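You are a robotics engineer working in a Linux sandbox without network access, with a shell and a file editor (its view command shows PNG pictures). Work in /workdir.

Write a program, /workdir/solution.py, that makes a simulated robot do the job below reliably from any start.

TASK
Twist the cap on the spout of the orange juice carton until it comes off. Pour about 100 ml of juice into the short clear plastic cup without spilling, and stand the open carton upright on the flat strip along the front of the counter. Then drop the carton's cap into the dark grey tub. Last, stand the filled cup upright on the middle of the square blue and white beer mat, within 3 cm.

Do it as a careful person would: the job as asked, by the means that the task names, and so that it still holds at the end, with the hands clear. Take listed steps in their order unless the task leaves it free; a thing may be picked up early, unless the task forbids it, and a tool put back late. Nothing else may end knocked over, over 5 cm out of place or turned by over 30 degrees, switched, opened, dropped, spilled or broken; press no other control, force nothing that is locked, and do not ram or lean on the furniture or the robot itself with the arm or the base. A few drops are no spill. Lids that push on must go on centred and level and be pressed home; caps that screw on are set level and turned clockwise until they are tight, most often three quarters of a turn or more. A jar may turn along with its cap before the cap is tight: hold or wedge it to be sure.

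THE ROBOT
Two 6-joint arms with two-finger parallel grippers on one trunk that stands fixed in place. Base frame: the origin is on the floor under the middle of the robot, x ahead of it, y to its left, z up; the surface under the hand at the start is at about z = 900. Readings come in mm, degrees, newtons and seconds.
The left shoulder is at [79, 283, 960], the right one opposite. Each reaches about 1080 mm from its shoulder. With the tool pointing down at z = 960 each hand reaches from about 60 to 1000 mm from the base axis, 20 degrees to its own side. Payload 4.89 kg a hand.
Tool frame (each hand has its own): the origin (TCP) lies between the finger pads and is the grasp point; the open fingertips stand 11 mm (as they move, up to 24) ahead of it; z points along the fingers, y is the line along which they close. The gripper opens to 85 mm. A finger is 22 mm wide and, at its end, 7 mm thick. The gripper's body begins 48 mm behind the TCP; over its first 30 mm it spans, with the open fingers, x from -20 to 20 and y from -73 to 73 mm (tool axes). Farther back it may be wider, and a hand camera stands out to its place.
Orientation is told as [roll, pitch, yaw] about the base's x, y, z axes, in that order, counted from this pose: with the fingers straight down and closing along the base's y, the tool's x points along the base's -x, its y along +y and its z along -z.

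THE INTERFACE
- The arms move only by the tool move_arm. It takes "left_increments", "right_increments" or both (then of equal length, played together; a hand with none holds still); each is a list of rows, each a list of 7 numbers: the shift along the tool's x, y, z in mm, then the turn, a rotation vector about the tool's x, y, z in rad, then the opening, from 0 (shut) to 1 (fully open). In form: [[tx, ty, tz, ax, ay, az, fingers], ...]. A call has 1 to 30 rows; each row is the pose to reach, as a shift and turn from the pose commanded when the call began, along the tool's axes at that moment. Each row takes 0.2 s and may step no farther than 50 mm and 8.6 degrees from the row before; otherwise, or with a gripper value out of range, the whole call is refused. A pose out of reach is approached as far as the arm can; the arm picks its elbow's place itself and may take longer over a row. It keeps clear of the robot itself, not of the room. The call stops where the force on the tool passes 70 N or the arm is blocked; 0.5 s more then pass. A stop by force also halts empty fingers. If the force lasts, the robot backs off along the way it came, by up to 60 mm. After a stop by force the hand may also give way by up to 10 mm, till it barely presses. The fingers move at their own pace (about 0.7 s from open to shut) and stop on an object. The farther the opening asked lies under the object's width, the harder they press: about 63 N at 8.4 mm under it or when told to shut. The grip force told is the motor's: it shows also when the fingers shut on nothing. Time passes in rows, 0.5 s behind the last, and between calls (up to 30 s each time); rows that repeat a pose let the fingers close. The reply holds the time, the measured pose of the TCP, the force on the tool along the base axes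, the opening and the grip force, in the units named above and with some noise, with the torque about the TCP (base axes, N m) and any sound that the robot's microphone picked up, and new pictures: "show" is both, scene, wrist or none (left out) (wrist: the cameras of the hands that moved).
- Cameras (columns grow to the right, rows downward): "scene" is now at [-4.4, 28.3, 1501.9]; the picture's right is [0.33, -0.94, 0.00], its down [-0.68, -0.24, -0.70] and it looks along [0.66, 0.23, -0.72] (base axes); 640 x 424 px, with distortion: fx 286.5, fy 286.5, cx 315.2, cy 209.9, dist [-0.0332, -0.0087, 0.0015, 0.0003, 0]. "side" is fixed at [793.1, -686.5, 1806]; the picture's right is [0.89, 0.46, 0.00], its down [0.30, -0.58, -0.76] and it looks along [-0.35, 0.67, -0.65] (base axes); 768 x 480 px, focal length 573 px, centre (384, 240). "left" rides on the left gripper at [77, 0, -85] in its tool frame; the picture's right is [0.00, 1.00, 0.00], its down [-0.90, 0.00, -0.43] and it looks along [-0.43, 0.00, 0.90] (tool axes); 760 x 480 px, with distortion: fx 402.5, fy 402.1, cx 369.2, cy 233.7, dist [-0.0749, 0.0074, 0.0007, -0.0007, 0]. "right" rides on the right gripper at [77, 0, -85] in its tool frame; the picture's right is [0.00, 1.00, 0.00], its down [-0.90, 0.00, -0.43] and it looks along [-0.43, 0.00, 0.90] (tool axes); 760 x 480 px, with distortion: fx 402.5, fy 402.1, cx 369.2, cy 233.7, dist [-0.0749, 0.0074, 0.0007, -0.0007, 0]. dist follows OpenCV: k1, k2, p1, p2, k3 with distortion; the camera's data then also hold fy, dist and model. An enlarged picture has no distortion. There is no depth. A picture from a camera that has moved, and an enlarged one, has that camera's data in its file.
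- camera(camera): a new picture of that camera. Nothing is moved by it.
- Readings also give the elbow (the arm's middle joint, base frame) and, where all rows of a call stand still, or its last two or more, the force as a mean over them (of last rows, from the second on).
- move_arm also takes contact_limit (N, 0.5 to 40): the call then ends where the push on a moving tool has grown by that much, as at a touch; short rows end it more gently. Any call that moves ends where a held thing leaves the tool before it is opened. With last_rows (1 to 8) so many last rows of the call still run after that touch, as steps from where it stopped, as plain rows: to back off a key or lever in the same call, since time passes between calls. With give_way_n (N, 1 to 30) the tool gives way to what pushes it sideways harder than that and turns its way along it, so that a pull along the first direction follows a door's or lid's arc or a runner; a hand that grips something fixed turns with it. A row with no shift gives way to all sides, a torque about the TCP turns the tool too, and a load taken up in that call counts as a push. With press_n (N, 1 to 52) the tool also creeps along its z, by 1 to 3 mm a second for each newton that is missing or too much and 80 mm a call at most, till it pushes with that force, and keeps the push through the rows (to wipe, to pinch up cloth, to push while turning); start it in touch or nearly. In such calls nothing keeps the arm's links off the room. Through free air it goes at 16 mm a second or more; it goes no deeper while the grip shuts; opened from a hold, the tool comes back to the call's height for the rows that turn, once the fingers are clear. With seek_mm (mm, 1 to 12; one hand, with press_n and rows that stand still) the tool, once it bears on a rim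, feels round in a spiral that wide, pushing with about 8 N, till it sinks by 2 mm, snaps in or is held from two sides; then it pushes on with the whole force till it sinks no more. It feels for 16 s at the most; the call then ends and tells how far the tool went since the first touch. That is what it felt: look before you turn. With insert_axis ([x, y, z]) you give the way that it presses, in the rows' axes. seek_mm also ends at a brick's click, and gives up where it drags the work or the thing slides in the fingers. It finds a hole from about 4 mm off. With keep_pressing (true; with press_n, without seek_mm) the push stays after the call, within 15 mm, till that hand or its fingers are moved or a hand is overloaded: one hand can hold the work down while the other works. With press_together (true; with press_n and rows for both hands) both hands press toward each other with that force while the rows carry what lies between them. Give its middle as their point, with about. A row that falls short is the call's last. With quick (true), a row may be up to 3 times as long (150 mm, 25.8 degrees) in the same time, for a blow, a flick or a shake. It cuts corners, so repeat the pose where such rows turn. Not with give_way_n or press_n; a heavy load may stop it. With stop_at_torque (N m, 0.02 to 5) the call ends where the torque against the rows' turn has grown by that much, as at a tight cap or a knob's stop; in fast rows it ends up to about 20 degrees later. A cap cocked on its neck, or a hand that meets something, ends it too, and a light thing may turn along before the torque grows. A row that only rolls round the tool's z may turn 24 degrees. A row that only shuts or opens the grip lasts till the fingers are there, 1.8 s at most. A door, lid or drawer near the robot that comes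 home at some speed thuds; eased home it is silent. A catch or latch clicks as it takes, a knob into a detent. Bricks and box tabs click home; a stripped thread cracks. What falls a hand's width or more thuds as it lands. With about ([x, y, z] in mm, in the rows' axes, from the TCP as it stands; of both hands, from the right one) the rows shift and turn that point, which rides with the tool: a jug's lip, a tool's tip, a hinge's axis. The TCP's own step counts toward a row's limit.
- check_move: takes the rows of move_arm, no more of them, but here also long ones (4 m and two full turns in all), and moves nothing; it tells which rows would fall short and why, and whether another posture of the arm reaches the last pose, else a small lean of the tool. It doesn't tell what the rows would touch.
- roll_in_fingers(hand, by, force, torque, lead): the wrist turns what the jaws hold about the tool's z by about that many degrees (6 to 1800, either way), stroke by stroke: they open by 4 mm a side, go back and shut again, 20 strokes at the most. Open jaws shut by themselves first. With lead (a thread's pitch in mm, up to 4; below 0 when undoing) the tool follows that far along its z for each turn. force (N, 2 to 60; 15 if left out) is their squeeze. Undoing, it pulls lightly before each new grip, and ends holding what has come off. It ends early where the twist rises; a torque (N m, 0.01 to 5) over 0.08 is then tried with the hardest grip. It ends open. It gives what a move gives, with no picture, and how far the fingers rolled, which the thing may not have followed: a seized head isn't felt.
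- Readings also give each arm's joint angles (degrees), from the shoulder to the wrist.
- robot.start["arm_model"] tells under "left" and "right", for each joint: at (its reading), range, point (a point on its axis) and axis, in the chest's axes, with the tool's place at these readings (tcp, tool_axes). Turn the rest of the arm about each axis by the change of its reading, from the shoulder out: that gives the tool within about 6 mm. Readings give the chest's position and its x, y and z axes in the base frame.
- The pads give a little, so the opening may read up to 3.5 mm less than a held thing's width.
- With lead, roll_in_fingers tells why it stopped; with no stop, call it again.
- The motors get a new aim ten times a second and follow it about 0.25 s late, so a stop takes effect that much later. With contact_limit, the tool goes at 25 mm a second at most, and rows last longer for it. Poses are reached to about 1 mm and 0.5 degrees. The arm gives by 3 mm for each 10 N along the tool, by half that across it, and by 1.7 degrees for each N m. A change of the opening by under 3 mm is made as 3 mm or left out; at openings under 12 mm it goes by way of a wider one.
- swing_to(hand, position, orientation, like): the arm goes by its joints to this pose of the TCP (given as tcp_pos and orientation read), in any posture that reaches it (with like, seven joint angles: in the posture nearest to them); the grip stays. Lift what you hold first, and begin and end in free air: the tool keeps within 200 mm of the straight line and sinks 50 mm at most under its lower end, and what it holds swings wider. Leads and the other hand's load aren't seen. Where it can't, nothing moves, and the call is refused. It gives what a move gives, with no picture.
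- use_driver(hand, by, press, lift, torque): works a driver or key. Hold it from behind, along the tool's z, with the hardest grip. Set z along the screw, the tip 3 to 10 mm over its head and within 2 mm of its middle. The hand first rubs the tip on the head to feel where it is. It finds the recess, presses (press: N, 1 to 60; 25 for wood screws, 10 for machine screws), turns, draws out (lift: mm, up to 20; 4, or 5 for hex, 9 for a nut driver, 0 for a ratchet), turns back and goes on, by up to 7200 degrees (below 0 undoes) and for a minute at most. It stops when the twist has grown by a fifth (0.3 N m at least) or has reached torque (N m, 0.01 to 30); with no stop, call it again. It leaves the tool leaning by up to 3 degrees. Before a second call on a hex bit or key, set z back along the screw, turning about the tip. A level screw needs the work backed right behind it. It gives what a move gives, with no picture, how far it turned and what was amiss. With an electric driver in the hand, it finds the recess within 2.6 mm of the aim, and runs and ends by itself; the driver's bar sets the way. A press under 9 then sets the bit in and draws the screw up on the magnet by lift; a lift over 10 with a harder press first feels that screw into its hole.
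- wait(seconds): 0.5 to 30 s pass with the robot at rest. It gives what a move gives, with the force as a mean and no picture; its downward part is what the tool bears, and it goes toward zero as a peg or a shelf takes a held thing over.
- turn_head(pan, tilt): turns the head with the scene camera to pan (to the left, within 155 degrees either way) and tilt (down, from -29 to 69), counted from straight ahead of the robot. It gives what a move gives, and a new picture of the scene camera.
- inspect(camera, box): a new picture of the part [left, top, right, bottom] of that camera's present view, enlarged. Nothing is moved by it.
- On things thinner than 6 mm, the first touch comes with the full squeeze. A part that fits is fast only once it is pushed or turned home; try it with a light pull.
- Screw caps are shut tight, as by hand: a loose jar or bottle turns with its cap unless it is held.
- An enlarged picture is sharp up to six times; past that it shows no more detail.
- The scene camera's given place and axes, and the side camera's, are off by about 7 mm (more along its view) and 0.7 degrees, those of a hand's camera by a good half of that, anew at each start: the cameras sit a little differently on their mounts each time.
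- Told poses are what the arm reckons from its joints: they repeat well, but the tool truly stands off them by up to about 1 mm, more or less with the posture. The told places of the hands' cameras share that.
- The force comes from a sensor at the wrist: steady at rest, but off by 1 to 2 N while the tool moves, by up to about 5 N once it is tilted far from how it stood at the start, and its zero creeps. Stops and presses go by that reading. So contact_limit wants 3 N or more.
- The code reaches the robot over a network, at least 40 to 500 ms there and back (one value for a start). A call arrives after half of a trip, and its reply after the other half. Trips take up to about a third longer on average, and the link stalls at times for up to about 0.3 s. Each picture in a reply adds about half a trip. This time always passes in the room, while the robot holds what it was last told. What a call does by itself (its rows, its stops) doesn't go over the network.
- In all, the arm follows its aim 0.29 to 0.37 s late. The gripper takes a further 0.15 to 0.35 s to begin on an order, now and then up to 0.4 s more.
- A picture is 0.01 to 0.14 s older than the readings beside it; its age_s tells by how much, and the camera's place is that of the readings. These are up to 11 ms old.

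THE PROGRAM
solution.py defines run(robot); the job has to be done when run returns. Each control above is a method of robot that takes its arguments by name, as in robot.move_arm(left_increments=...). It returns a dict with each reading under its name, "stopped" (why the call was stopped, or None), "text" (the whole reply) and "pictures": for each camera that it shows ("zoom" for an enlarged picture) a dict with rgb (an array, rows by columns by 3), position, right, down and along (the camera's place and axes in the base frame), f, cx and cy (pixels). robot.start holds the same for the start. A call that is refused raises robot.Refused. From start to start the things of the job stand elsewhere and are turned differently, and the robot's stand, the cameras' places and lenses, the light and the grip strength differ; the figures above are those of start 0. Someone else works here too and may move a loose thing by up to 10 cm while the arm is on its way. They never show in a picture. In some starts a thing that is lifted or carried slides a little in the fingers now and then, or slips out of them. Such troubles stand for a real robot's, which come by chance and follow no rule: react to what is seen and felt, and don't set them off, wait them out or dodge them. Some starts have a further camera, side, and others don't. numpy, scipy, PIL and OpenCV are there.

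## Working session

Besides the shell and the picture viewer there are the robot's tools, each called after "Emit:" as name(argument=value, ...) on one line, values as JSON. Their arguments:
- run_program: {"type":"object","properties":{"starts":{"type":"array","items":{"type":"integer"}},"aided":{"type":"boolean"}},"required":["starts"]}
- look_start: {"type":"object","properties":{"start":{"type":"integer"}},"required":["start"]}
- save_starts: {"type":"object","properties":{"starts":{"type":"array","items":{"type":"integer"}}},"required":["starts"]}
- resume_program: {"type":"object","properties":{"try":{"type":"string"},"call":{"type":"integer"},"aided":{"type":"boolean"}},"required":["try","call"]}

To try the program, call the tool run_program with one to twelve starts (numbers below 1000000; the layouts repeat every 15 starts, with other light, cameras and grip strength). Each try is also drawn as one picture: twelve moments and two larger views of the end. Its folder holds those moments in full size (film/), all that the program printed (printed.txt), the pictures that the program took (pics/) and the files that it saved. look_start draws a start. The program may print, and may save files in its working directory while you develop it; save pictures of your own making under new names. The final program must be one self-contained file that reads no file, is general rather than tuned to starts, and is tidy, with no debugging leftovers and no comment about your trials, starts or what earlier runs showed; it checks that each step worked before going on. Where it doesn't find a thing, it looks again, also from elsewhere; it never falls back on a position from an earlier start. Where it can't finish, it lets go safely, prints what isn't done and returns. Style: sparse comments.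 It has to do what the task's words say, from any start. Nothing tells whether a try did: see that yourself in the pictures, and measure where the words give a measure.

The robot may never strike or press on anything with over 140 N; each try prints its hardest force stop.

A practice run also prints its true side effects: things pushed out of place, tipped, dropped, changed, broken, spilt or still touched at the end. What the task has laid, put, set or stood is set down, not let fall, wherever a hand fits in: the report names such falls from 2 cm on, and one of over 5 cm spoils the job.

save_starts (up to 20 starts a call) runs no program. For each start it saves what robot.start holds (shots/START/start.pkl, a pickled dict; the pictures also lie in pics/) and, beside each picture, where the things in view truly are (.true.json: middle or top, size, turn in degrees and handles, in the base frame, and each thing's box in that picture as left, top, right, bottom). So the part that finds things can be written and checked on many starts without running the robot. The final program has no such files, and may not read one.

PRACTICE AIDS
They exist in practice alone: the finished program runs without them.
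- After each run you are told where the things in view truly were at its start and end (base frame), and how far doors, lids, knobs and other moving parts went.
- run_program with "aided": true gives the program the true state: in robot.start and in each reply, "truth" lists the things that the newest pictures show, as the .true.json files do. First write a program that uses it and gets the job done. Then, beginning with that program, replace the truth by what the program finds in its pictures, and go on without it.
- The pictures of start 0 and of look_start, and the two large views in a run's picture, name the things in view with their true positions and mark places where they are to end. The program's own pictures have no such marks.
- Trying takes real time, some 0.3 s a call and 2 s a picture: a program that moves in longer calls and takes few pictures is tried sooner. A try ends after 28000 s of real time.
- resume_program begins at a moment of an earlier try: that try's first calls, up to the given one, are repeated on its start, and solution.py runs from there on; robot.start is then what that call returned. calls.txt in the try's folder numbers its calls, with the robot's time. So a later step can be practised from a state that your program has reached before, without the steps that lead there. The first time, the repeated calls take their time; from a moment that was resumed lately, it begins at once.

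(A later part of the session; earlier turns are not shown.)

```bash
cd /workdir && cat src/c_arm.py dev/hook.py mk.sh
```

```text
# ---------------------------------------------------------------- arms

ROW_TIME, MAX_ROWS, FULL_GAP = 0.2, 30, 85.0
SIDE, DOWN = -1, 1
TRAVEL_HEIGHT = 330.0
HAND_BALLS = np.array([[0, 47, 0, 13], [0, -47, 0, 13], [0, 56, -32, 17], [0, -56, -32, 17], [0, 52, -65, 21],
                       [0, -52, -65, 21], [0, 0, -72, 25], [0, 0, -110, 39], [0, 0, -150, 41], [0, 0, -195, 42],
                       [0, 0, -250, 48], [84, 0, -100, 28]], float)


def between(start, end, shares):
    """Poses at these shares of the straight way between two poses."""
    spin = Rotation.from_matrix(start[1].T @ end[1]).as_rotvec()
    return [(start[0] + (end[0] - start[0]) * s, start[1] @ cv2.Rodrigues(spin * s)[0]) for s in shares]


def room(balls, posts):
    """The least gap between balls (x, y, z, radius) and posts on the counter (x, y, height, radius)."""
    posts = np.reshape(posts, (-1, 4))
    level = np.maximum(apart(balls[:, None], posts) - posts[:, 3], 0)
    above = np.maximum(balls[:, None, 2] - COUNTER - posts[:, 2], 0)
    return (np.hypot(level, above) - balls[:, 3:]).min(initial=1000)


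def hidden(eye, points, balls):
    """Which points the balls hide from an eye."""
    rays = np.asarray(points) - eye
    length = np.linalg.norm(rays, axis=-1, keepdims=True)
    centres = balls[:, :3] - eye
    along = (rays / length) @ centres.T
    return np.any(((centres ** 2).sum(1) - along ** 2 < (balls[:, 3] + 8) ** 2) & (along > 0) & (along < length), -1)


class Arm:
    def __init__(self, job, hand):
        self.job, self.hand = job, hand
        self.opening, self.held = 1.0, None
        self.outward = 1 if hand == 'left' else -1
        start = job.readings
        model = start['arm_model'][hand]
        joints = np.array(model['point'])
        self.base = np.array(start['chest position']) + joints[0]
        across = unit(joints[1] - joints[0])
        self.offsets = (joints - joints[0]) @ across
        in_plane = joints - np.outer(self.offsets, across)
        self.upper, self.fore = np.linalg.norm(in_plane[[3, 4]] - in_plane[[1, 3]], axis=1)
        *knuckle, self.tool = np.array(model['tool_axes']) @ (np.array(model['tcp']) - joints[5])
        self.knuckle = math.hypot(*knuckle)
        self.mount = np.zeros(3)

    def read(self, name):
        return np.array(self.job.readings[f'{self.hand}_{name}'], float)

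    @property
    def pose(self):
        return self.read('tcp_pos'), axes_of(self.read('orientation'))

    @property
    def posture(self):
        return DOWN if self.read('joint angles')[5] > 0 else SIDE

    def balls(self, pose=None, posture=None):
        """Balls that fill the arm at a pose (else as it stands); None if it is not well within reach."""
        tcp, axes = pose or self.pose
        wrist = tcp - self.tool * axes[:, 2]
        span = max(apart(wrist, self.base), self.offsets[5])
        yaw = bearing(wrist - self.base) + self.outward * math.degrees(math.asin(self.offsets[5] / span))
        ahead, right = toward(yaw), toward(yaw - 90)
        inward = right * self.outward
        link = -(posture or self.posture) * np.cross(right, axes[:, 2])
        knuckle = wrist + self.knuckle * unit(link + 1e-9)
        out, up = (knuckle - self.base) @ ahead, knuckle[2] - self.base[2]
        reach = math.hypot(out, up)
        lean = math.atan2(out, up) - math.acos(
            np.clip((self.upper ** 2 + reach ** 2 - self.fore ** 2) / (2 * self.upper * reach), -1, 1))
        elbow = self.base + self.upper * (ahead * math.sin(lean) + UP * math.cos(lean))
        fore = knuckle - elbow
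        bend = math.degrees(math.atan2(fore @ ahead, fore[2]) - math.atan2(link @ ahead, link[2])) - 90
        if pose and not (270 < reach < self.upper + self.fore - 6 and out > 190 and -60 < bend < 265
                         and np.linalg.norm(link) > 0.3):
            return None
        chain = [self.base + self.offsets[1] * inward, elbow + self.offsets[1] * inward, elbow,
                 knuckle - self.offsets[5] * inward, knuckle, wrist]
        balls = [np.column_stack([np.linspace(a, b, count), np.full(count, radius)])
                 for a, b, count, radius in zip(chain, chain[1:], (8, 3, 8, 3, 3), (50, 66, 44, 50, 52))]
        return np.vstack([*balls, np.column_stack([tcp + HAND_BALLS[:, :3] @ axes.T, HAND_BALLS[:, 3]])])

    def _send(self, rows, **options):
        rows = [[*map(float, row), self.opening] for row in rows]
        return self.job.call('move_arm', **{f'{self.hand}_increments': rows}, **options)

    def go(self, *poses, speed=200.0, spin=38.0, start=None, show=None, touch=None):
        """Move straight through the poses (mm/s, degrees/s). Tells whether a touch of that many N ended it."""
        start = last = start or self.pose
        way = []
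        for pose in poses:
            angle = np.degrees(Rotation.from_matrix(last[1].T @ pose[1]).magnitude())
            count = max(1, math.ceil(max(np.linalg.norm(pose[0] - last[0]) / speed, angle / spin) / ROW_TIME))
            shares = np.arange(1, count + 1) / count
            if self.held and count > 2:
                shares = np.r_[0.3 / count, shares[:-1], 1 - 0.3 / count, 1]
            way += between(last, pose, shares)
            last = pose
        while way:
            part, way = way[:MAX_ROWS], way[MAX_ROWS:]
            options = {'contact_limit': touch} if touch else {}
            if show and not way:
                options['show'] = show
            origin, back = start[0], start[1].T
            reply = self._send([[*(back @ (p - origin)), *Rotation.from_matrix(back @ a).as_rotvec()]
                                for p, a in part], **options)
            self.check_hold()
            if touch and reply['stopped']:
                return True
            start = part[-1]
            if np.linalg.norm(self.pose[0] - start[0]) > 12:
                raise Trouble(f'the {self.hand} arm fell short ({reply["stopped"]})')
        return False

    def shift(self, by, **options):
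        tcp, axes = self.pose
        return self.go((tcp + by, axes), **options)

    def swing(self, pose, posture):
        like = [0, 10, 0, 85, 0, -90, 0] if posture == SIDE else [0, 0, 0, 80, 70, 90, 0]
        like[0] = -self.outward * bearing(pose[0] - self.base) - 15
        self.job.call('swing_to', hand=self.hand, position=[float(v) for v in pose[0]],
                      orientation=orientation_of(pose[1]), like=like)
        self.check_hold()
        if self.posture != posture or np.linalg.norm(self.pose[0] - pose[0]) > 15:
            raise Trouble(f'the {self.hand} arm did not swing round')

    def fingers(self, gap, **options):
        self.opening = float(np.clip(gap / FULL_GAP, 0, 1))
        self._send(np.zeros((3, 6)), **options)

    def grip(self, thing, width, squeeze):
        """Close on a thing to that many mm under its width."""
        self.fingers(width - squeeze)
        if abs(self.read('finger_gap') + 1.5 - width) > 6 or self.read('gripper_force') < 3:
            raise Trouble(f'the fingers missed the {thing}')
        self.held = thing

    def release(self, gap=FULL_GAP):
        self.held = None
        self.fingers(gap)

    def check_hold(self):
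        if self.held and self.read('gripper_force') < 1.5:
            thing, self.held = self.held, None
            raise Trouble(f'the {thing} slipped out of the fingers')

    def load(self):
        """The downward pull on the tool, in N, with the sensor's offset in it."""
        return -self.job.call('wait', seconds=1.0)[f'{self.hand}_mean force'][2]

    def view(self):
        """The picture of the hand's camera at the present pose."""
        return View(self.job.picture(self.hand), self.pose[1] @ self.mount)

    def calibrate(self):
        self.mount = mount_error(View(self.job.picture(self.hand)), *self.pose, float(self.read('finger_gap')))


# ---- dev only
import time as _time
np.set_printoptions(precision=1, suppress=True, linewidth=200)
_call = Job.call
_last = {}
_n = [0]
def _logged(self, name, **a):
    r = _call(self, name, **a)
    _n[0] += 1
    import sys
    f = sys._getframe(1); names = []
    while f:
        if f.f_code.co_name not in ('_send', 'go', 'run', '_w', 'shift', 'picture', '<module>', '_run_code', '_run_module_as_main', '<genexpr>'): names.append(f.f_code.co_name)
        f = f.f_back
    h = a.get('hand') or ('left' if 'left_increments' in a else 'right' if 'right_increments' in a or name == 'wait' else None)
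    s = f"#{_n[0]} {self.readings['clock']} {name} {'<'.join(names[:3])}"
    if h:
        R = self.readings
        s += f" {h[0]} {R[h+'_tcp_pos']} F{r.get(h+'_mean force') or R[h+'_contact_force']} g{R[h+'_finger_gap']}/{R[h+'_gripper_force']}"
    if r.get('stopped'): s += ' STOP ' + r['stopped'][:110]
    print(s)
    for t in r.get('truth') or []:
        if t['name'] in ('juice carton', 'plastic cup', 'lid', 'scrap tub', 'beer mat', 'small block'):
            v = (t['centre'], t['yaw'], t['tilt'])
            if _last.get(t['name']) != v:
                _last[t['name']] = v
                print('      T', t['name'], *v)
    sys.stdout.flush()
    return r
Job.call = _logged
def _trace(owner, name, fmt=lambda a, r: r):
    fn = getattr(owner, name) if owner else globals()[name]
    def _w(*a, **k):
        t0 = _time.process_time(); r = fn(*a, **k)
        print('      =', name, fmt(a, r), f'({_time.process_time()-t0:.1f}s)'); return r
    if owner: setattr(owner, name, _w)
    else: globals()[name] = _w
for _f in ('find_carton', 'find_mat', 'find_tub', 'find_caps', 'fit_rim', 'find_front', 'mount_error'): _trace(None, _f)
_trace(None, 'find_cups', lambda a, r: [(p, round(s, 2)) for p, s in r])
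_trace(None, 'spill_tilt', lambda a, r: (round(a[0], 2), round(r, 1)))
_trace(Job, 'watch_cup', lambda a, r: f'tilt {a[0].tilt:.2f} depth {r} ml {a[0].poured:.1f}')
_trace(Seat, 'update', lambda a, r: (a[0].state, round(r, 2)))
_trace(Job, 'route')
def _map(a, r):
    j = a[0]
    im = np.dstack([j.cluttered * 255, np.minimum(j.free * 2.5, 255), j.plain * 100]).astype(np.uint8)[::-1, ::-1, ::-1]
    cv2.imwrite(f'map_{_n[0]:03d}.png', im)
    return ''
_trace(Job, 'map_ground', _map)
#!/bin/bash
cd /workdir; cat src/*.py > solution.py; [ "$1" = dev ] && cat dev/hook.py >> solution.py; python3 -m py_compile solution.py; wc -l solution.py
```

```bash
cd /workdir && cat src/d_job.py
```

```text
# ---------------------------------------------------------------- the job

CARTON_GRIP, CARTON_SQUEEZE = 125.0, 9.5
CUP_GRIP, CUP_WIDTH, CUP_SQUEEZE, CUP_DIP = 50.0, 75.5, 6.0, 20.0
CAP_GRIP, CAP_SQUEEZE = 17.0, 6.0
CARRY = 12.0


def spill_tilt(weight):
    """The tilt at which a carton of that weight (N) begins to pour."""
    width, length, brim, spout = 67.0, 215.0, 43.5, SPOUT_TOP - CARTON_TOP
    air = max(width * length - (weight - 0.3) / 10.2e-6 / width, 0.0)
    if 2 * air < brim * length:
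        return math.degrees(math.atan2(2 * air / brim + 2 * spout, brim))
    return math.degrees(math.atan2(length / 2 + spout, brim - air / length))


def carton_pose(place, yaw, lift=0.0, back=0.0):
    return over(place, CARTON_GRIP + lift) - back * toward(yaw), side_axes(yaw)


def cup_pose(place, yaw, lift=0.0, back=0.0):
    return over(place, CUP_GRIP + lift) - back * toward(yaw), side_axes(yaw, CUP_DIP)


class Job:
    def __init__(self, robot):
        self.robot = robot
        self.readings = dict(robot.start)
        self.pictures = dict(robot.start.get('pictures') or {})
        self.left, self.right = Arm(self, 'left'), Arm(self, 'right')
        self.scene_shift = np.zeros(3)
        self.head = None
        self.front = self.carton = self.cup = self.tub = self.mat = None
        self.carton_yaw = self.seat = self.weight = self.bench = self.cup_spot = self.serving = None
        self.cells = grid(*SEARCH_AREA, 4.0, 0.0)
        self.plain = np.zeros(self.cells.shape[:2], bool)
        self.cluttered = np.zeros(self.cells.shape[:2], bool)
        self.free = np.zeros(self.cells.shape[:2])
        self.opened = False
        self.poured = 0.0

    def call(self, name, **arguments):
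        reply = getattr(self.robot, name)(**arguments)
        if name not in ('camera', 'inspect'):
            self.readings.update(reply)
            self.pictures = {}
        self.pictures.update(reply.get('pictures') or {})
        return reply

    # ------------------------------------------------------------ looking

    def picture(self, camera):
        if camera not in self.pictures:
            self.call('camera', camera=camera)
        return self.pictures[camera]

    def scene(self):
        self.head = View(self.picture('scene'), self.scene_shift)
        return self.head

    def face(self, point):
        ray = point - self.head.eye
        tilt = math.degrees(math.atan2(-ray[2], math.hypot(*ray[:2])))
        self.call('turn_head', pan=round(bearing(ray), 1), tilt=round(min(tilt, 68.0), 1))
        return self.scene()

    def zoom(self, point, reach):
        """An enlarged scene picture that shows at least that many mm to each side of a point."""
        if not self.head.shows(point, 30):
            self.face(point)
        size = self.head.size
        half = size / 2 * np.clip(2 * reach * self.head.scale(point) / size[1], 1 / 6, 0.9)
        middle = np.clip(self.head.pixel(point), half, size - half)
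        self.call('inspect', camera='scene', box=[int(v) for v in (*(middle - half), *(middle + half))])
        return View(self.pictures['zoom'], self.scene_shift)

    def tie_scene(self, seen, known):
        """Correct the scene camera by a point whose place a hand has found."""
        ray = unit(seen - self.head.eye)
        error = known - seen
        self.scene_shift = self.scene_shift + error - ray * (error @ ray)

    def blinds(self):
        """Balls for what stands between the scene camera and the counter."""
        balls = [self.left.balls(), self.right.balls()]
        if self.carton is not None:
            balls.append([[*over(self.carton, h), 45] for h in np.linspace(25, CARTON_TOP - 5, 6)])
        return np.vstack(balls)

    def look_round(self):
        """Bring the tub, the mat and the map of the bare counter up to date."""
        view, blinds = self.scene(), self.blinds()
        tub, mat = find_tub(view), find_mat(view)
        if tub is not None and not hidden(view.eye, tub, blinds):
            self.tub = tub
        if mat is not None and not hidden(view.eye, mat, blinds):
            self.mat = mat
        seen = view.shows(self.cells, 6) & ~hidden(view.eye, self.cells, blinds)
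        on_counter = self.depth(self.cells) > 15
        self.plain[seen] = (plain_ground(view, self.cells) & on_counter)[seen]
        solid = (view.sample(view.sat, self.cells) > 0.4) | (view.sample(view.val, self.cells) < 0.3 * view.white)
        self.cluttered[seen] = ndimage.binary_opening(solid & seen & on_counter, np.ones((5, 5)))[seen]
        self.map_ground()

    def map_ground(self):
        bare = self.plain.copy()
        for place, radius in ((self.carton, 75), (self.mat, 75)):
            if place is not None:
                bare |= (apart(self.cells, place) < radius) & (self.depth(self.cells) < STRIP_DEPTH)
        specks, _ = ndimage.label(~bare)
        self.free = 4.0 * ndimage.distance_transform_edt(bare | (np.bincount(specks.ravel())[specks] < 12))

    def depth(self, points):
        """How far points lie behind the counter's front edge."""
        return (points - self.front[0]) @ self.front[1]

    def free_round(self, points):
        """The radius of even counter round points."""
        index = (np.asarray(points)[..., :2] - self.cells[0, 0, :2]) / 4.0
        return ndimage.map_coordinates(self.free, np.moveaxis(np.atleast_2d(index), -1, 0), order=0)

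    def search(self, name, finder):
        """Look for a thing with the head, turning it and clearing the view if need be."""
        found = finder(self.scene())
        for aim in ((500, 300), (500, -300), (500, 50)):
            if found is not None:
                return found
            for arm in (self.left, self.right):
                if not arm.held:
                    self.rest(arm)
            found = finder(self.face(over(aim, 0)))
            if found is None:
                found = finder(self.zoom(over(aim, 0), 250))
        if found is None:
            raise Trouble(f'the {name} is not to be seen')
        return found

    # ------------------------------------------------------------ planning

    def posts(self, skip=()):
        """What stands on the counter, as upright cylinders."""
        things = {'carton': (self.carton, SPOUT_TOP + 5, 49), 'cup': (self.cup, CUP_HEIGHT, CUP_RIM),
                  'tub': (self.tub, TUB_HEIGHT, TUB_RADIUS + 4)}
        posts = [[*place[:2], height, radius] for name, (place, height, radius) in things.items()
                 if place is not None and name not in skip]
        others = self.cells[::4, ::4][self.cluttered[::4, ::4]]
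        for place, _, _ in things.values():
            if place is not None:
                others = others[apart(others, place) > 110]
        return np.array(posts + [[x, y, 50, 12] for x, y, _ in others]).reshape(-1, 4)

    def leeway(self, arm, poses, posts, posture=None, alone=False):
        """The least gap that an arm keeps on its way through poses; far below 0 if it cannot go there."""
        way = [poses[0]]
        for a, b in zip(poses, poses[1:]):
            count = 1 + int(np.linalg.norm(a[0] - b[0]) / 60)
            way += between(a, b, np.arange(1, count + 1) / count)
        other = None if alone else (self.left if arm is self.right else self.right).balls()
        least = 1000.0
        for pose in way:
            balls = arm.balls(pose, posture)
            if balls is None:
                return -1000.0
            least = min(least, room(balls, posts))
            if other is not None:
                gaps = np.linalg.norm(balls[:, None, :3] - other[:, :3], axis=2) - balls[:, 3:] - other[:, 3]
                least = min(least, gaps.min())
        return least

    def best_yaw(self, arm, place, poses_at, posts, yaws=None, alone=False):
        """The heading from which an arm best comes at a place, and its cost."""
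        direct = bearing(place - arm.base)
        options = []
        for yaw in direct + (np.arange(-60, 61, 10.0) if yaws is None else wrap(yaws - direct)):
            gap = self.leeway(arm, poses_at(yaw), posts, SIDE, alone)
            options.append((abs(yaw - direct) + 4 * max(40 - gap, 0) + 1000 * (gap < 5), yaw))
        cost, yaw = min(options)
        return yaw, cost

    def route(self, start, end, radius, posts):
        """A place to go by, so that a carried thing stays over even counter and clear of the others."""
        vias = grid(*around((start + end) / 2, apart(start, end) / 2 + 60), 20.0, 0.0).reshape(-1, 1, 3)
        shares = np.linspace(0.05, 0.95, 12)[:, None]
        cost = 0.0
        for tip in (over(start, 0), over(end, 0)):
            points = tip + (vias - tip) * shares
            gap = (apart(points[:, :, None], posts) - posts[:, 3]).min(2, initial=1000) - radius
            risk = 4 * ramp(self.free_round(points), radius + 10, radius - 15) + 60 * ramp(gap, 45, 0)
            cost = cost + (1 + risk.mean(1)) * apart(vias[:, 0], tip)
        via = vias[np.argmin(cost), 0]
        return via, apart(start, via) / (apart(start, via) + apart(via, end) + 1e-6)

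    def strip_places(self, depths):
        """Even places on the front strip with room for the carton."""
        origin, inward = self.front
        places = np.array([origin + d * inward + w * np.cross(UP, inward)
                           for d in depths for w in np.arange(-600, 400, 25.0)])
        places = places[apart(places, self.mat) > MAT_HALF * 1.42 + 62]
        even = self.free_round(places)
        return places[even >= min(55, even.max())]

    # ------------------------------------------------------------ moving

    def travel(self, arm, pose, **options):
        """Go to a pose, over the things on the counter if they are in the way."""
        now = arm.pose
        top = max(COUNTER + TRAVEL_HEIGHT, now[0][2], pose[0][2])
        above = [(over(p, top - COUNTER), a) for p, a in (now, pose)]
        for way in ([pose], [(over(pose[0], now[0][2] - COUNTER), pose[1]), pose]):
            if self.leeway(arm, [now, *way], self.posts()) > 20:
                return arm.go(*way, **options)
        if arm.posture == SIDE:
            above = [(p, side_axes(bearing(a[:, 2]), 5)) for p, a in above]
        return arm.go((over(now[0], min(top, now[0][2] + 60) - COUNTER), now[1]), *above, pose, **options)

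    def back_off(self, arm):
        """Open an empty hand and draw it out of what it may be round."""
        tcp, axes = arm.pose
        if arm.posture == DOWN:
            if tcp[2] < COUNTER + TRAVEL_HEIGHT - 20:
                arm.release(max(45.0, arm.opening * FULL_GAP))
                arm.shift(70 * UP, speed=100)
        elif arm.opening < 1 or room(np.array([[*tcp, 0]]), self.posts()) < 15:
            arm.release()
            arm.shift(-65 * toward(bearing(axes[:, 2])) + 10 * UP, speed=70)

    def rest(self, arm, posture=None):
        """Take a hand up and to its own side, into that posture."""
        def pose(kind):
            if kind == DOWN:
                return over(arm.base + [420, 30 * arm.outward, 0], TRAVEL_HEIGHT + 40), down_axes(0)
            return over(arm.base + [530, 40 * arm.outward, 0], TRAVEL_HEIGHT + 20), side_axes(10 * arm.outward, 10)

        if not arm.held:
            self.back_off(arm)
        if np.linalg.norm(arm.pose[0] - pose(arm.posture)[0]) > 30:
            self.travel(arm, pose(arm.posture))
        if posture and posture != arm.posture:
            arm.swing(pose(posture), posture)

    # ------------------------------------------------------------ the carton

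    def take_carton(self):
        arm = self.right
        if arm.held:
            return
        self.back_off(arm)
        if arm.posture != SIDE:
            self.rest(arm, SIDE)
        self.carton, self.carton_yaw = self.search('standing carton', find_carton)

        def way_in(yaw):
            look = over(self.carton, CARTON_TOP + 80) - 90 * toward(yaw), side_axes(yaw, 15)
            return [look, carton_pose(self.carton, yaw, back=80), carton_pose(self.carton, yaw)]

        yaw, _ = self.best_yaw(arm, self.carton, way_in, self.posts(['carton']),
                               self.carton_yaw + np.arange(4) * 90.0)
        self.travel(arm, way_in(yaw)[0], show='both')
        near, far = (find_carton(view, around(self.carton, 120)) for view in (arm.view(), self.scene()))
        if near is None or apart(near[0], self.carton) > 35 or abs(wrap(near[1] - yaw, 90)) > 12:
            raise Trouble('the carton is not where it was')
        self.carton, yaw = near[0], yaw + wrap(near[1] - yaw, 90)
        if far:
            self.tie_scene(far[0], near[0])
        arm.go(way_in(yaw)[1], speed=150, show='scene')
        again = find_carton(self.scene(), around(self.carton, 200))
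        if again and apart(again[0], self.carton) > (5 if far else 25):
            raise Trouble('the carton has been moved')
        if arm.go(way_in(yaw)[2], touch=4) and apart(arm.pose[0], self.carton) > 4:
            arm.go(way_in(yaw)[1], speed=80)
            raise Trouble('the hand met something before the carton')
        self.carton_yaw = yaw
        self.close_on_carton()

    def close_on_carton(self):
        arm = self.right
        arm.fingers(2 * CARTON_HALF + 2)
        self.tare = arm.load()
        arm.grip('carton', 2 * CARTON_HALF, CARTON_SQUEEZE)
        self.seat = Seat(arm.view(), *arm.pose)
        self.carton = arm.pose[0]

    def carton_slid(self):
        """How far the spout has moved in the hand since the carton was gripped."""
        self.seat.update(self.right.view(), *self.right.pose)
        spout = [SPOUT_TOP - CARTON_GRIP, 0, 0]
        return float(np.linalg.norm(self.seat.place(spout) - spout))

    def lower_carton(self):
        """Stand the held carton upright where it is, and ease the grip."""
        arm = self.right
        tcp, axes = arm.pose
        yaw = bearing(axes[:, 2])
        middle = tcp + axes @ self.seat.place([0, 0, 0])
        axes = side_axes(yaw, np.clip(self.seat.state[2], -8, 25))
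        foot = self.seat.place([[-CARTON_GRIP, 0, CARTON_HALF], [-CARTON_GRIP, 0, -CARTON_HALF]]) @ axes.T
        stand = over(middle - foot.mean(0), -foot[:, 2].min())
        if abs(self.seat.state[2]) > 2 or tcp[2] - stand[2] > 2 * CARRY:
            arm.go((stand + 8 * UP, axes), speed=60, spin=15)
        arm.go((stand - 4 * UP, axes), speed=10, touch=6)
        self.carton = arm.pose[0] + foot.mean(0)
        arm.release(2 * CARTON_HALF + 6)

    def regrip_carton(self):
        arm = self.right
        self.lower_carton()
        self.carton_yaw = bearing(arm.pose[1][:, 2])
        arm.go(carton_pose(self.carton, self.carton_yaw), speed=50, spin=15)
        self.close_on_carton()

    def carry_carton(self, place, yaw):
        """Carry the carton low over the counter, gripping it anew if it slides."""
        arm = self.right
        start, first = arm.pose[0], bearing(arm.pose[1][:, 2])
        via, share = self.route(start, place, 49, self.posts(['carton']))
< truncated lines 319-389 >
...p']))
        try:
            arm.go(cup_pose(start, first, CARRY), speed=40)
            arm.go(cup_pose(via, first + wrap(yaw - first) * share, CARRY), speed=90, spin=22)
            arm.go(cup_pose(place, yaw, CARRY), speed=90, spin=22)
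        finally:
            self.cup = over(arm.pose[0], CUP_HEIGHT)

    def stand_cup(self, arm):
        """Set the held cup down, draw back and see that it stands."""
        tcp, axes = arm.pose
        yaw = bearing(axes[:, 2])
        arm.go(cup_pose(tcp, yaw, -6), speed=10, touch=3)
        arm.release()
        low = arm.pose[0]
        arm.go((low - 50 * toward(yaw), axes), cup_pose(tcp, yaw, 25, 75), speed=70, show='wrist')
        view = arm.view()
        found = find_cups(view, around(tcp, 30), least=0.3)
        if not found:
            raise Trouble('the cup does not stand where it was set down')
        self.cup = found[0][0]

    # ------------------------------------------------------------ the steps

    def survey(self):
        for arm in (self.left, self.right):
            arm.calibrate()
        self.scene()
        self.face(over((500, 50), 0))
        self.front = self.search("counter's edge", find_front)
        self.carton, self.carton_yaw = self.search('standing carton', find_carton)
        self.look_round()
        for arm in (self.left, self.right):
            self.rest(arm, SIDE)
        self.look_round()
        if self.tub is None:
            self.tub = self.search('tub', find_tub)
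        if self.mat is None:
            self.mat = self.search('beer mat', find_mat)

    def ready_carton(self):
        """Take the carton out of the way to the cup, to where both hands reach it."""
        self.take_carton()
        self.look_round()
        middle = (self.left.base + self.right.base) / 2
        places = sorted(self.strip_places((90, 125, 160)),
                        key=lambda p: abs(p[1] - middle[1] + 10) + 4 * max(p[1] - middle[1], 0)
                        + 0.5 * abs(self.depth(p) - 140))
        options = [(self.carton_stand(place), rank, place) for rank, place in enumerate(places[:12])]
        (yaw, _), _, place = min(options, key=lambda o: o[0][1] + 8 * o[1])
        self.bench = place, yaw
        self.carry_carton(place, yaw)
        self.regrip_carton()

    def fetch_cup(self):
        """Bring the cup to an even place that both hands reach."""
        arm = self.left
        self.look_round()
        self.take_cup(arm)
        places = self.cells[::4, ::4].reshape(-1, 3)
        spans = np.array([apart(places, a.base) for a in (self.left, self.right)])
        cost = (np.maximum(spans - 720, 0).sum(0) * 0.3 + np.maximum(560 - spans, 0).sum(0)
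                + 6 * np.maximum(62 - self.free_round(places), 0)
                + 3 * np.maximum(210 - apart(places, self.carton), 0)
                + 3 * np.maximum(170 - apart(places, self.mat), 0) + 0.05 * apart(places, self.cup))
        options = [(self.cup_stand(arm, place, self.posts(['cup'])), -score, place)
                   for place, score in peaks(1000 - cost, places, 10, 0)]
        (yaw, _), _, place = min(options, key=lambda o: o[0][1] + o[1])
        self.carry_cup(arm, place, yaw)
        self.stand_cup(arm)
        self.rest(arm, DOWN)
        found = find_cups(self.zoom(self.cup, 90), around(self.cup, 35), least=0.3)
        if found:
            self.tie_scene(found[0][0], self.cup)

    def unscrew(self):
        arm = self.left
        if not self.opened:
            self.back_off(arm)
            self.take_carton()
            if arm.posture != DOWN:
                self.rest(arm, DOWN)
            cap = over(self.carton, CAP_MIDDLE)
            axes = down_axes(bearing(cap - arm.base))
            arm.opening = 50 / FULL_GAP
            self.travel(arm, (cap + 90 * UP, axes))
            arm.go((cap + 45 * UP, axes), speed=100, show='wrist')
            caps = [c for c in find_caps(arm.view(), CAP_MIDDLE) if apart(c, cap) < 25]
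            if not caps:
                raise Trouble('the cap is not to be seen on the carton')
            arm.go((caps[0] + 35 * UP, axes), speed=60)
            arm.go((caps[0] + CAP_GRIP * UP, axes), touch=5)
            if arm.pose[0][2] > caps[0][2] + CAP_GRIP + 4:
                raise Trouble('the fingers did not get round the cap')
            for _ in range(3):
                self.call('roll_in_fingers', hand=arm.hand, by=-900, force=30, torque=2.0, lead=-3)
                if arm.read('gripper_force') > 5:
                    break
            if arm.read('gripper_force') < 5 or abs(arm.read('finger_gap') - 2 * CAP_RADIUS) > 5:
                raise Trouble('the cap has not come off')
            arm.opening = (2 * CAP_RADIUS - CAP_SQUEEZE) / FULL_GAP
            if arm.shift(15 * UP, touch=8) and arm.read('gripper_force') > 5:
                raise Trouble('the cap still holds on its thread')
            self.opened, arm.held = True, 'cap'
            arm.check_hold()
        self.park_cap()

    def park_cap(self):
        """Hold the cap low over bare counter, out of the way of the pouring and of the view."""
        arm = self.left
        if not arm.held:
            return self.rest(arm)
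        places = self.cells[::4, ::4].reshape(-1, 3)
        span = apart(places, arm.base)
        cost = (3 * np.maximum(260 - (places - self.cup)[:, 1], 0) + 3 * np.maximum(abs(span - 520) - 150, 0)
                + 4 * np.maximum(80 - self.free_round(places), 0) + 2 * np.maximum(160 - self.depth(places), 0)
                + 0.3 * apart(places, arm.pose[0]))
        for place, _ in peaks(2000 - cost, places, 15, 0):
            pose = over(place, 45), down_axes(bearing(place - arm.base))
            if self.leeway(arm, [pose], self.posts()) > 30 and not hidden(self.head.eye, circle(self.cup, 60),
                                                                          arm.balls(pose)).any():
                tcp, axes = arm.pose
                high = max(tcp[2] - COUNTER, SPOUT_TOP + 55)
                arm.go((over(tcp, high), axes), (over(place, high), pose[1]), (over(place, 120), pose[1]))
                arm.go(pose, touch=5)
                return
        self.rest(arm)

    def pour_pose(self, yaw, tilt):
        """The hand's pose with the lip over the cup, as low as the carton clears the cup and the counter."""
        axes = turn(toward(yaw), -tilt) @ side_axes(yaw)
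        lip = self.seat.place([SPOUT_TOP - CARTON_GRIP, -SPOUT_RADIUS, 0])
        underside = self.seat.place([[h - CARTON_GRIP, -CARTON_HALF, z] for h in np.linspace(0, CARTON_TOP, 60)
                                     for z in (-CARTON_HALF, 0, CARTON_HALF)])
        aim = over(self.cup, 0) + toward(yaw - 90) * np.interp(tilt, [0, 35], [105, 10])
        underside = aim + (underside - lip) @ axes.T
        floor = COUNTER + CARRY + CUP_HEIGHT * ramp(apart(underside, self.cup), CUP_RIM + 25, CUP_RIM + 8)
        return aim + (floor - underside[:, 2]).max() * UP - axes @ lip, axes

    def tilt_carton(self, yaw, start, end, spin=18.0):
        count = math.ceil(abs(end - start) / (spin * ROW_TIME) + 1e-6)
        poses = [self.pour_pose(yaw, tilt) for tilt in np.linspace(start, end, count + 1)]
        self.right.go(*poses[1:], show='wrist', start=poses[0] if count == 1 and self.aimed else None)
        self.tilt = end
        self.carton = self.right.pose[0]
        before = self.seat.state
        slid = self.carton_slid()
        self.aimed = np.abs(self.seat.state - before).max() < 1.5
        if self.aimed:
            self.seat.state = before
        return slid

    def watch_cup(self):
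        """The depth of the juice in the cup, which has to stand where it stood."""
        view = self.zoom(over(self.cup, 55), 60)
        found = find_cups(view, around(self.cup, 12), least=0.25)
        if not found or apart(found[0][0], self.cup) > 8:
            raise Trouble('the cup has been moved')
        depth = juice_depth(view, self.cup)
        self.poured = juice_ml(depth)
        return depth

    def dose(self, yaw):
        """Keep a thin stream running, by the rise of the juice, till enough is in the cup or on its way."""
        def head(flow):
            return (max(flow, 0.0) / 2.1) ** 0.6

        self.watch_cup()
        past = [(self.readings['clock'], self.poured)]
        step = 1.5
        while self.tilt < 115:
            if self.tilt_carton(yaw, self.tilt, self.tilt + step) > 30:
                raise Trouble('the carton has slid in the fingers')
            wet = self.watch_cup() > -20
            clock = self.readings['clock']
            cycle = clock - past[-1][0]
            then, before = next((p for p in reversed(past) if clock - p[0] > 1.8), past[0])
            flow = max(self.poured - before, 0.0) / (clock - then)
            past.append((clock, self.poured))
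            if self.poured + flow * (0.7 + cycle) >= WANTED_ML:
                return
            wanted = np.clip((WANTED_ML - self.poured) / 6, 2.0, 6.0)
            step = 0.04 * flow * cycle + 0.6 * (head(wanted) - head(flow)) if wet else 1.5
            step = float(np.clip(step, -0.5, 1.5))
        raise Trouble('no more juice comes')

    def pour(self):
        arm = self.right
        self.take_carton()
        if self.carton_slid() > 6:
            self.carry_carton(*self.bench)
            self.regrip_carton()
        self.cup = next(self.cup_guesses(), None)
        if self.cup is None:
            raise Trouble('the cup is not to be seen')
        yaw, cost = self.best_yaw(arm, self.cup, lambda a: [self.pour_pose(a, t) for t in (0, 40, 90)],
                                  self.posts(['carton', 'cup']))
        if cost > 1000:
            raise Trouble('there is no room to pour')
        self.carry_carton(self.pour_pose(yaw, 0)[0], yaw)
        dry = spill_tilt(arm.load() - self.tare + 0.7) - 2
        self.tilt, self.aimed = 0.0, False
        try:
            self.watch_cup()
            self.tilt_carton(yaw, 0.0, max(dry - 15, 30))
            self.tilt_carton(yaw, self.tilt, max(dry, 35))
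            for _ in range(3):
                if self.poured > WANTED_ML - 6:
                    break
                self.dose(yaw)
                self.tilt_carton(yaw, self.tilt, self.tilt - 6)
                self.call('wait', seconds=1.5)
                self.watch_cup()
        finally:
            if arm.held:
                self.tilt_carton(yaw, self.tilt, 0.0)
        print(f'Poured about {self.poured:.0f} ml.')

    def plan_serving(self, carton):
        """The arm and the headings with which the cup best gets to the mat past a standing carton."""
        posts = np.vstack([self.posts(['cup', 'carton']), [*carton[:2], SPOUT_TOP + 5, 60]])
        options = []
        for arm in (self.left, self.right):
            (take, cost), (put, more) = (self.cup_stand(arm, p, posts, alone=True) for p in (self.cup, self.mat))
            gap = self.leeway(arm, [cup_pose(self.cup, take), cup_pose(self.mat, put)], posts, SIDE, alone=True)
            options.append((cost + more + 4 * max(70 - gap, 0), arm))
        return min(options, key=lambda o: o[0])

    def put_carton_back(self):
        arm = self.right
        self.take_carton()
        self.look_round()
        options = []
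        for place in self.strip_places((STRIP_DEPTH / 2 + 10,))[::2]:
            yaw, cost = self.carton_stand(place)
            if cost < 1000:
                near = max(230 - apart(place, self.mat), 0) + max(200 - apart(place, self.tub), 0)
                options.append((cost + self.plan_serving(place)[0] + 3 * near + 0.1 * apart(place, self.carton),
                                yaw, place))
        if not options:
            raise Trouble('there is no room for the carton on the strip')
        _, yaw, place = min(options, key=lambda o: o[0])
        self.carry_carton(place, yaw)
        self.lower_carton()
        self.rest(arm)
        self.carton, _ = self.search('standing carton', find_carton)
        if not 55 < self.depth(self.carton) < STRIP_DEPTH - 55:
            raise Trouble('the carton does not stand on the strip')

    def bin_cap(self):
        arm = self.left
        if not arm.held:
            raise Trouble('the cap is lost')
        self.look_round()
        for _ in range(4):
            yaw = bearing(self.tub - arm.base)
            self.travel(arm, (over(self.tub, TUB_HEIGHT + 70), down_axes(yaw)), show='wrist')
            tub = find_tub(arm.view(), around(self.tub, 200), -toward(yaw))
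            if tub is None:
                self.rest(arm)
                self.tub = self.search('tub', find_tub)
                continue
            moved, self.tub = apart(tub, self.tub), tub
            if moved < 25:
                break
        else:
            raise Trouble('the hand did not get over the tub')
        arm.go((over(tub, TUB_HEIGHT + 35), down_axes(yaw)), speed=100)
        if arm.shift(-38 * UP, touch=4) and arm.pose[0][2] > COUNTER + TUB_HEIGHT + 12:
            arm.shift(50 * UP)
            raise Trouble("the hand met the tub's rim")
        arm.release(40)
        arm.go((over(tub, TUB_HEIGHT + 50), down_axes(yaw)),
               (over(tub, TUB_HEIGHT + 70) + 55 * toward(yaw), down_axes(yaw)), speed=120, show='wrist')

    def serve_cup(self):
        for arm in (self.left, self.right):
            if not arm.held:
                self.rest(arm)
        self.look_round()
        arm = self.right if self.right.held else self.left if self.left.held else self.plan_serving(self.carton)[1]
        self.take_cup(arm)
        for _ in range(3):
            self.look_round()
            if apart(self.mat, arm.pose[0]) < 10:
                break
            yaw, _ = self.cup_stand(arm, self.mat, self.posts(['cup']))
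            self.carry_cup(arm, self.mat, yaw)
        self.stand_cup(arm)
        self.rest(arm)
        view = self.zoom(over(self.cup, 30), 120)
        mat, cups = find_mat(view, around(self.cup, 220)), find_cups(view, around(self.cup, 30), least=0.3)
        if mat is not None and cups:
            print(f'The cup stands {apart(mat, cups[0][0]):.0f} mm off the middle of the mat.')

    def let_go(self):
        pass


def run(robot):
    job = Job(robot)
    steps = [('find the things', job.survey), ('take hold of the carton', job.ready_carton),
             ('fetch the cup', job.fetch_cup), ('twist off the cap', job.unscrew), ('pour the juice', job.pour),
             ('stand the carton on the strip', job.put_carton_back), ('drop the cap into the tub', job.bin_cap),
             ('stand the cup on the mat', job.serve_cup)]
    for index, (name, step) in enumerate(steps):
        for _ in range(5):
            try:
                step()
                break
            except (Trouble, robot.Refused) as trouble:
                print(f'Trying to {name}: {trouble}.')
        else:
            job.let_go()
            print('Not done:', '; '.join(name for name, _ in steps[index:]))
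            return
    print('Done.')
```

```bash
cd /workdir && sed -n 312,395p src/d_job.py; ls runs; ls runs/010_start1 runs/010_start1/pics runs/010_start1/film
```

```text
        self.close_on_carton()

    def carry_carton(self, place, yaw):
        """Carry the carton low over the counter, gripping it anew if it slides."""
        arm = self.right
        start, first = arm.pose[0], bearing(arm.pose[1][:, 2])
        via, share = self.route(start, place, 49, self.posts(['carton']))
        corners = [carton_pose(p, a, CARRY) for p, a in
                   ((start, first), (via, first + wrap(yaw - first) * share), (place, yaw))]
        for a, b in zip(corners, corners[1:]):
            count = math.ceil(apart(a[0], b[0]) / 130 + 1e-6)
            for pose in between(a, b, np.arange(1, count + 1) / count):
                tcp, axes = arm.pose
                arm.go((over(tcp, CARTON_GRIP + CARRY), axes), pose, speed=90, spin=22, show='wrist')
                self.carton = pose[0]
                if self.carton_slid() > 6 and self.free_round(self.carton)[0] > 35:
                    self.regrip_carton()

    def carton_stand(self, place):
        """The heading from which the carton is best stood at a place, and its cost."""
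        return self.best_yaw(self.right, place, lambda a: [carton_pose(place, a), carton_pose(place, a, 10, 65)],
                             self.posts(['carton']))

    # ------------------------------------------------------------ the cup

    def cup_guesses(self):
        """Places where the scene camera sees something like the cup, the likeliest first."""
        if self.cup is not None:
            view = self.zoom(self.cup, 130)
            yield from (place for place, _ in find_cups(view, around(self.cup, 150)))
        for row in ((950, 0), (950, 450)), ((550, 0), (550, 400), (550, -400)):
            found = []
            for aim in row:
                view = self.zoom(over(aim, CUP_HEIGHT), 190)
                found += find_cups(view, around(aim, 260))
            found = [f for f in found if min(apart(f[0], self.mat), apart(f[0], self.tub)) > 80]
            yield from (place for place, _ in sorted(found, key=lambda f: -f[1])[:3])

    def cup_way_in(self, place, yaw):
        foot = place[2] - COUNTER - CUP_HEIGHT
        return [cup_pose(place, yaw, foot + 100, 90), cup_pose(place, yaw, foot + 15, 70), cup_pose(place, yaw, foot)]

    def take_cup(self, arm):
        if arm.held:
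            return
        self.back_off(arm)
        if arm.posture != SIDE:
            self.rest(arm, SIDE)
        for guess in self.cup_guesses():
            yaw, cost = self.best_yaw(arm, guess, lambda a: self.cup_way_in(guess, a), self.posts(['cup']))
            if cost > 1000:
                continue
            self.travel(arm, self.cup_way_in(guess, yaw)[0], show='wrist')
            view = arm.view()
            found = find_cups(view, around(guess, 45))
            if not found:
                continue
            self.cup = fit_rim(view, found[0][0])
            arm.go(self.cup_way_in(self.cup, yaw)[1], speed=120, show='wrist')
            view = arm.view()
            found = find_cups(view, around(self.cup, 14), least=0.3)
            if not found:
                raise Trouble('the cup is not where it seemed to be')
            self.cup = fit_rim(view, found[0][0])
            grasp = self.cup_way_in(self.cup, yaw)[2]
            if arm.go((grasp[0] - 50 * toward(yaw), grasp[1]), grasp, touch=4) and apart(arm.pose[0], self.cup) > 5:
                raise Trouble('the hand met something before the cup')
            arm.grip('cup', CUP_WIDTH, CUP_SQUEEZE)
            return
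        raise Trouble('the cup is not to be found')

    def cup_stand(self, arm, place, posts, alone=False):
        """The heading from which the cup is best stood at a place, and its cost."""
        return self.best_yaw(arm, place, lambda a: self.cup_way_in(over(place, CUP_HEIGHT), a), posts, alone=alone)

    def carry_cup(self, arm, place, yaw):
        start, first = arm.pose[0], bearing(arm.pose[1][:, 2])
        via, share = self.route(start, place, 35, self.posts(['cup']))
        try:
            arm.go(cup_pose(start, first, CARRY), speed=40)
            arm.go(cup_pose(via, first + wrap(yaw - first) * share, CARRY), speed=90, spin=22)
            arm.go(cup_pose(place, yaw, CARRY), speed=90, spin=22)
        finally:
            self.cup = over(arm.pose[0], CUP_HEIGHT)
002_start0
003_start0
004_start0
004_start1
005_start0
006_start0
007_start0
010_start1
runs/010_start1:
calls.txt
film
film.png
map_001.png
map_006.png
map_014.png
map_025.png
map_089.png
map_108.png
map_117.png
map_123.png
map_127.png
pics
printed.txt
solution.py

runs/010_start1/film:
00_0s.png
01_17s.png
02_31s.png
03_46s.png
04_60s.png
05_80s.png
06_129s.png
07_156s.png
08_181s.png
09_215s.png
10_260s.png
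11_284s.png

runs/010_start1/pics:
000_left.json
000_left.png
000_right.json
000_right.png
000_scene.json
000_scene.png
000_side.json
000_side.png
001_scene.json
001_scene.png
008_scene.json
008_scene.png
009_right.json
009_right.png
009_scene.json
009_scene.png
010_scene.json
010_scene.png
016_right.json
016_right.png
017_scene.json
017_scene.png
018_right.json
018_right.png
019_right.json
019_right.png
021_right.json
021_right.png
030_right.json
030_right.png
031_scene.json
031_scene.png
032_zoom.json
032_zoom.png
033_zoom.json
033_zoom.png
034_left.json
034_left.png
036_left.json
036_left.png
047_left.json
047_left.png
051_zoom.json
051_zoom.png
054_left.json
054_left.png
063_right.json
063_right.png
064_zoom.json
064_zoom.png
065_right.json
065_right.png
067_right.json
067_right.png
068_right.json
068_right.png
070_zoom.json
070_zoom.png
071_right.json
071_right.png
073_right.json
073_right.png
074_zoom.json
074_zoom.png
075_right.json
075_right.png
076_zoom.json
076_zoom.png
077_right.json
077_right.png
078_zoom.json
078_zoom.png
079_right.json
079_right.png
080_zoom.json
080_zoom.png
081_right.json
081_right.png
083_zoom.json
083_zoom.png
084_right.json
084_right.png
085_zoom.json
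085_zoom.png
086_right.json
086_right.png
087_zoom.json
087_zoom.png
088_right.json
088_right.png
089_zoom.json
089_zoom.png
090_right.json
090_right.png
091_zoom.json
091_zoom.png
092_right.json
092_right.png
093_zoom.json
093_zoom.png
095_right.json
095_right.png
096_zoom.json
096_zoom.png
097_right.json
097_right.png
098_zoom.json
098_zoom.png
099_right.json
099_right.png
100_zoom.json
100_zoom.png
101_right.json
101_right.png
102_zoom.json
102_zoom.png
103_right.json
103_right.png
106_zoom.json
106_zoom.png
107_right.json
107_right.png
108_scene.json
108_scene.png
109_right.json
109_right.png
110_right.json
110_right.png
111_right.json
111_right.png
113_right.json
113_right.png
114_right.json
114_right.png
123_right.json
123_right.png
130_scene.json
130_scene.png
131_left.json
131_left.png
136_left.json
136_left.png
140_scene.json
140_scene.png
141_zoom.json
141_zoom.png
142_right.json
142_right.png
143_right.json
143_right.png
147_scene.json
147_scene.png
151_scene.json
151_scene.png
154_right.json
154_right.png
156_zoom.json
156_zoom.png
```

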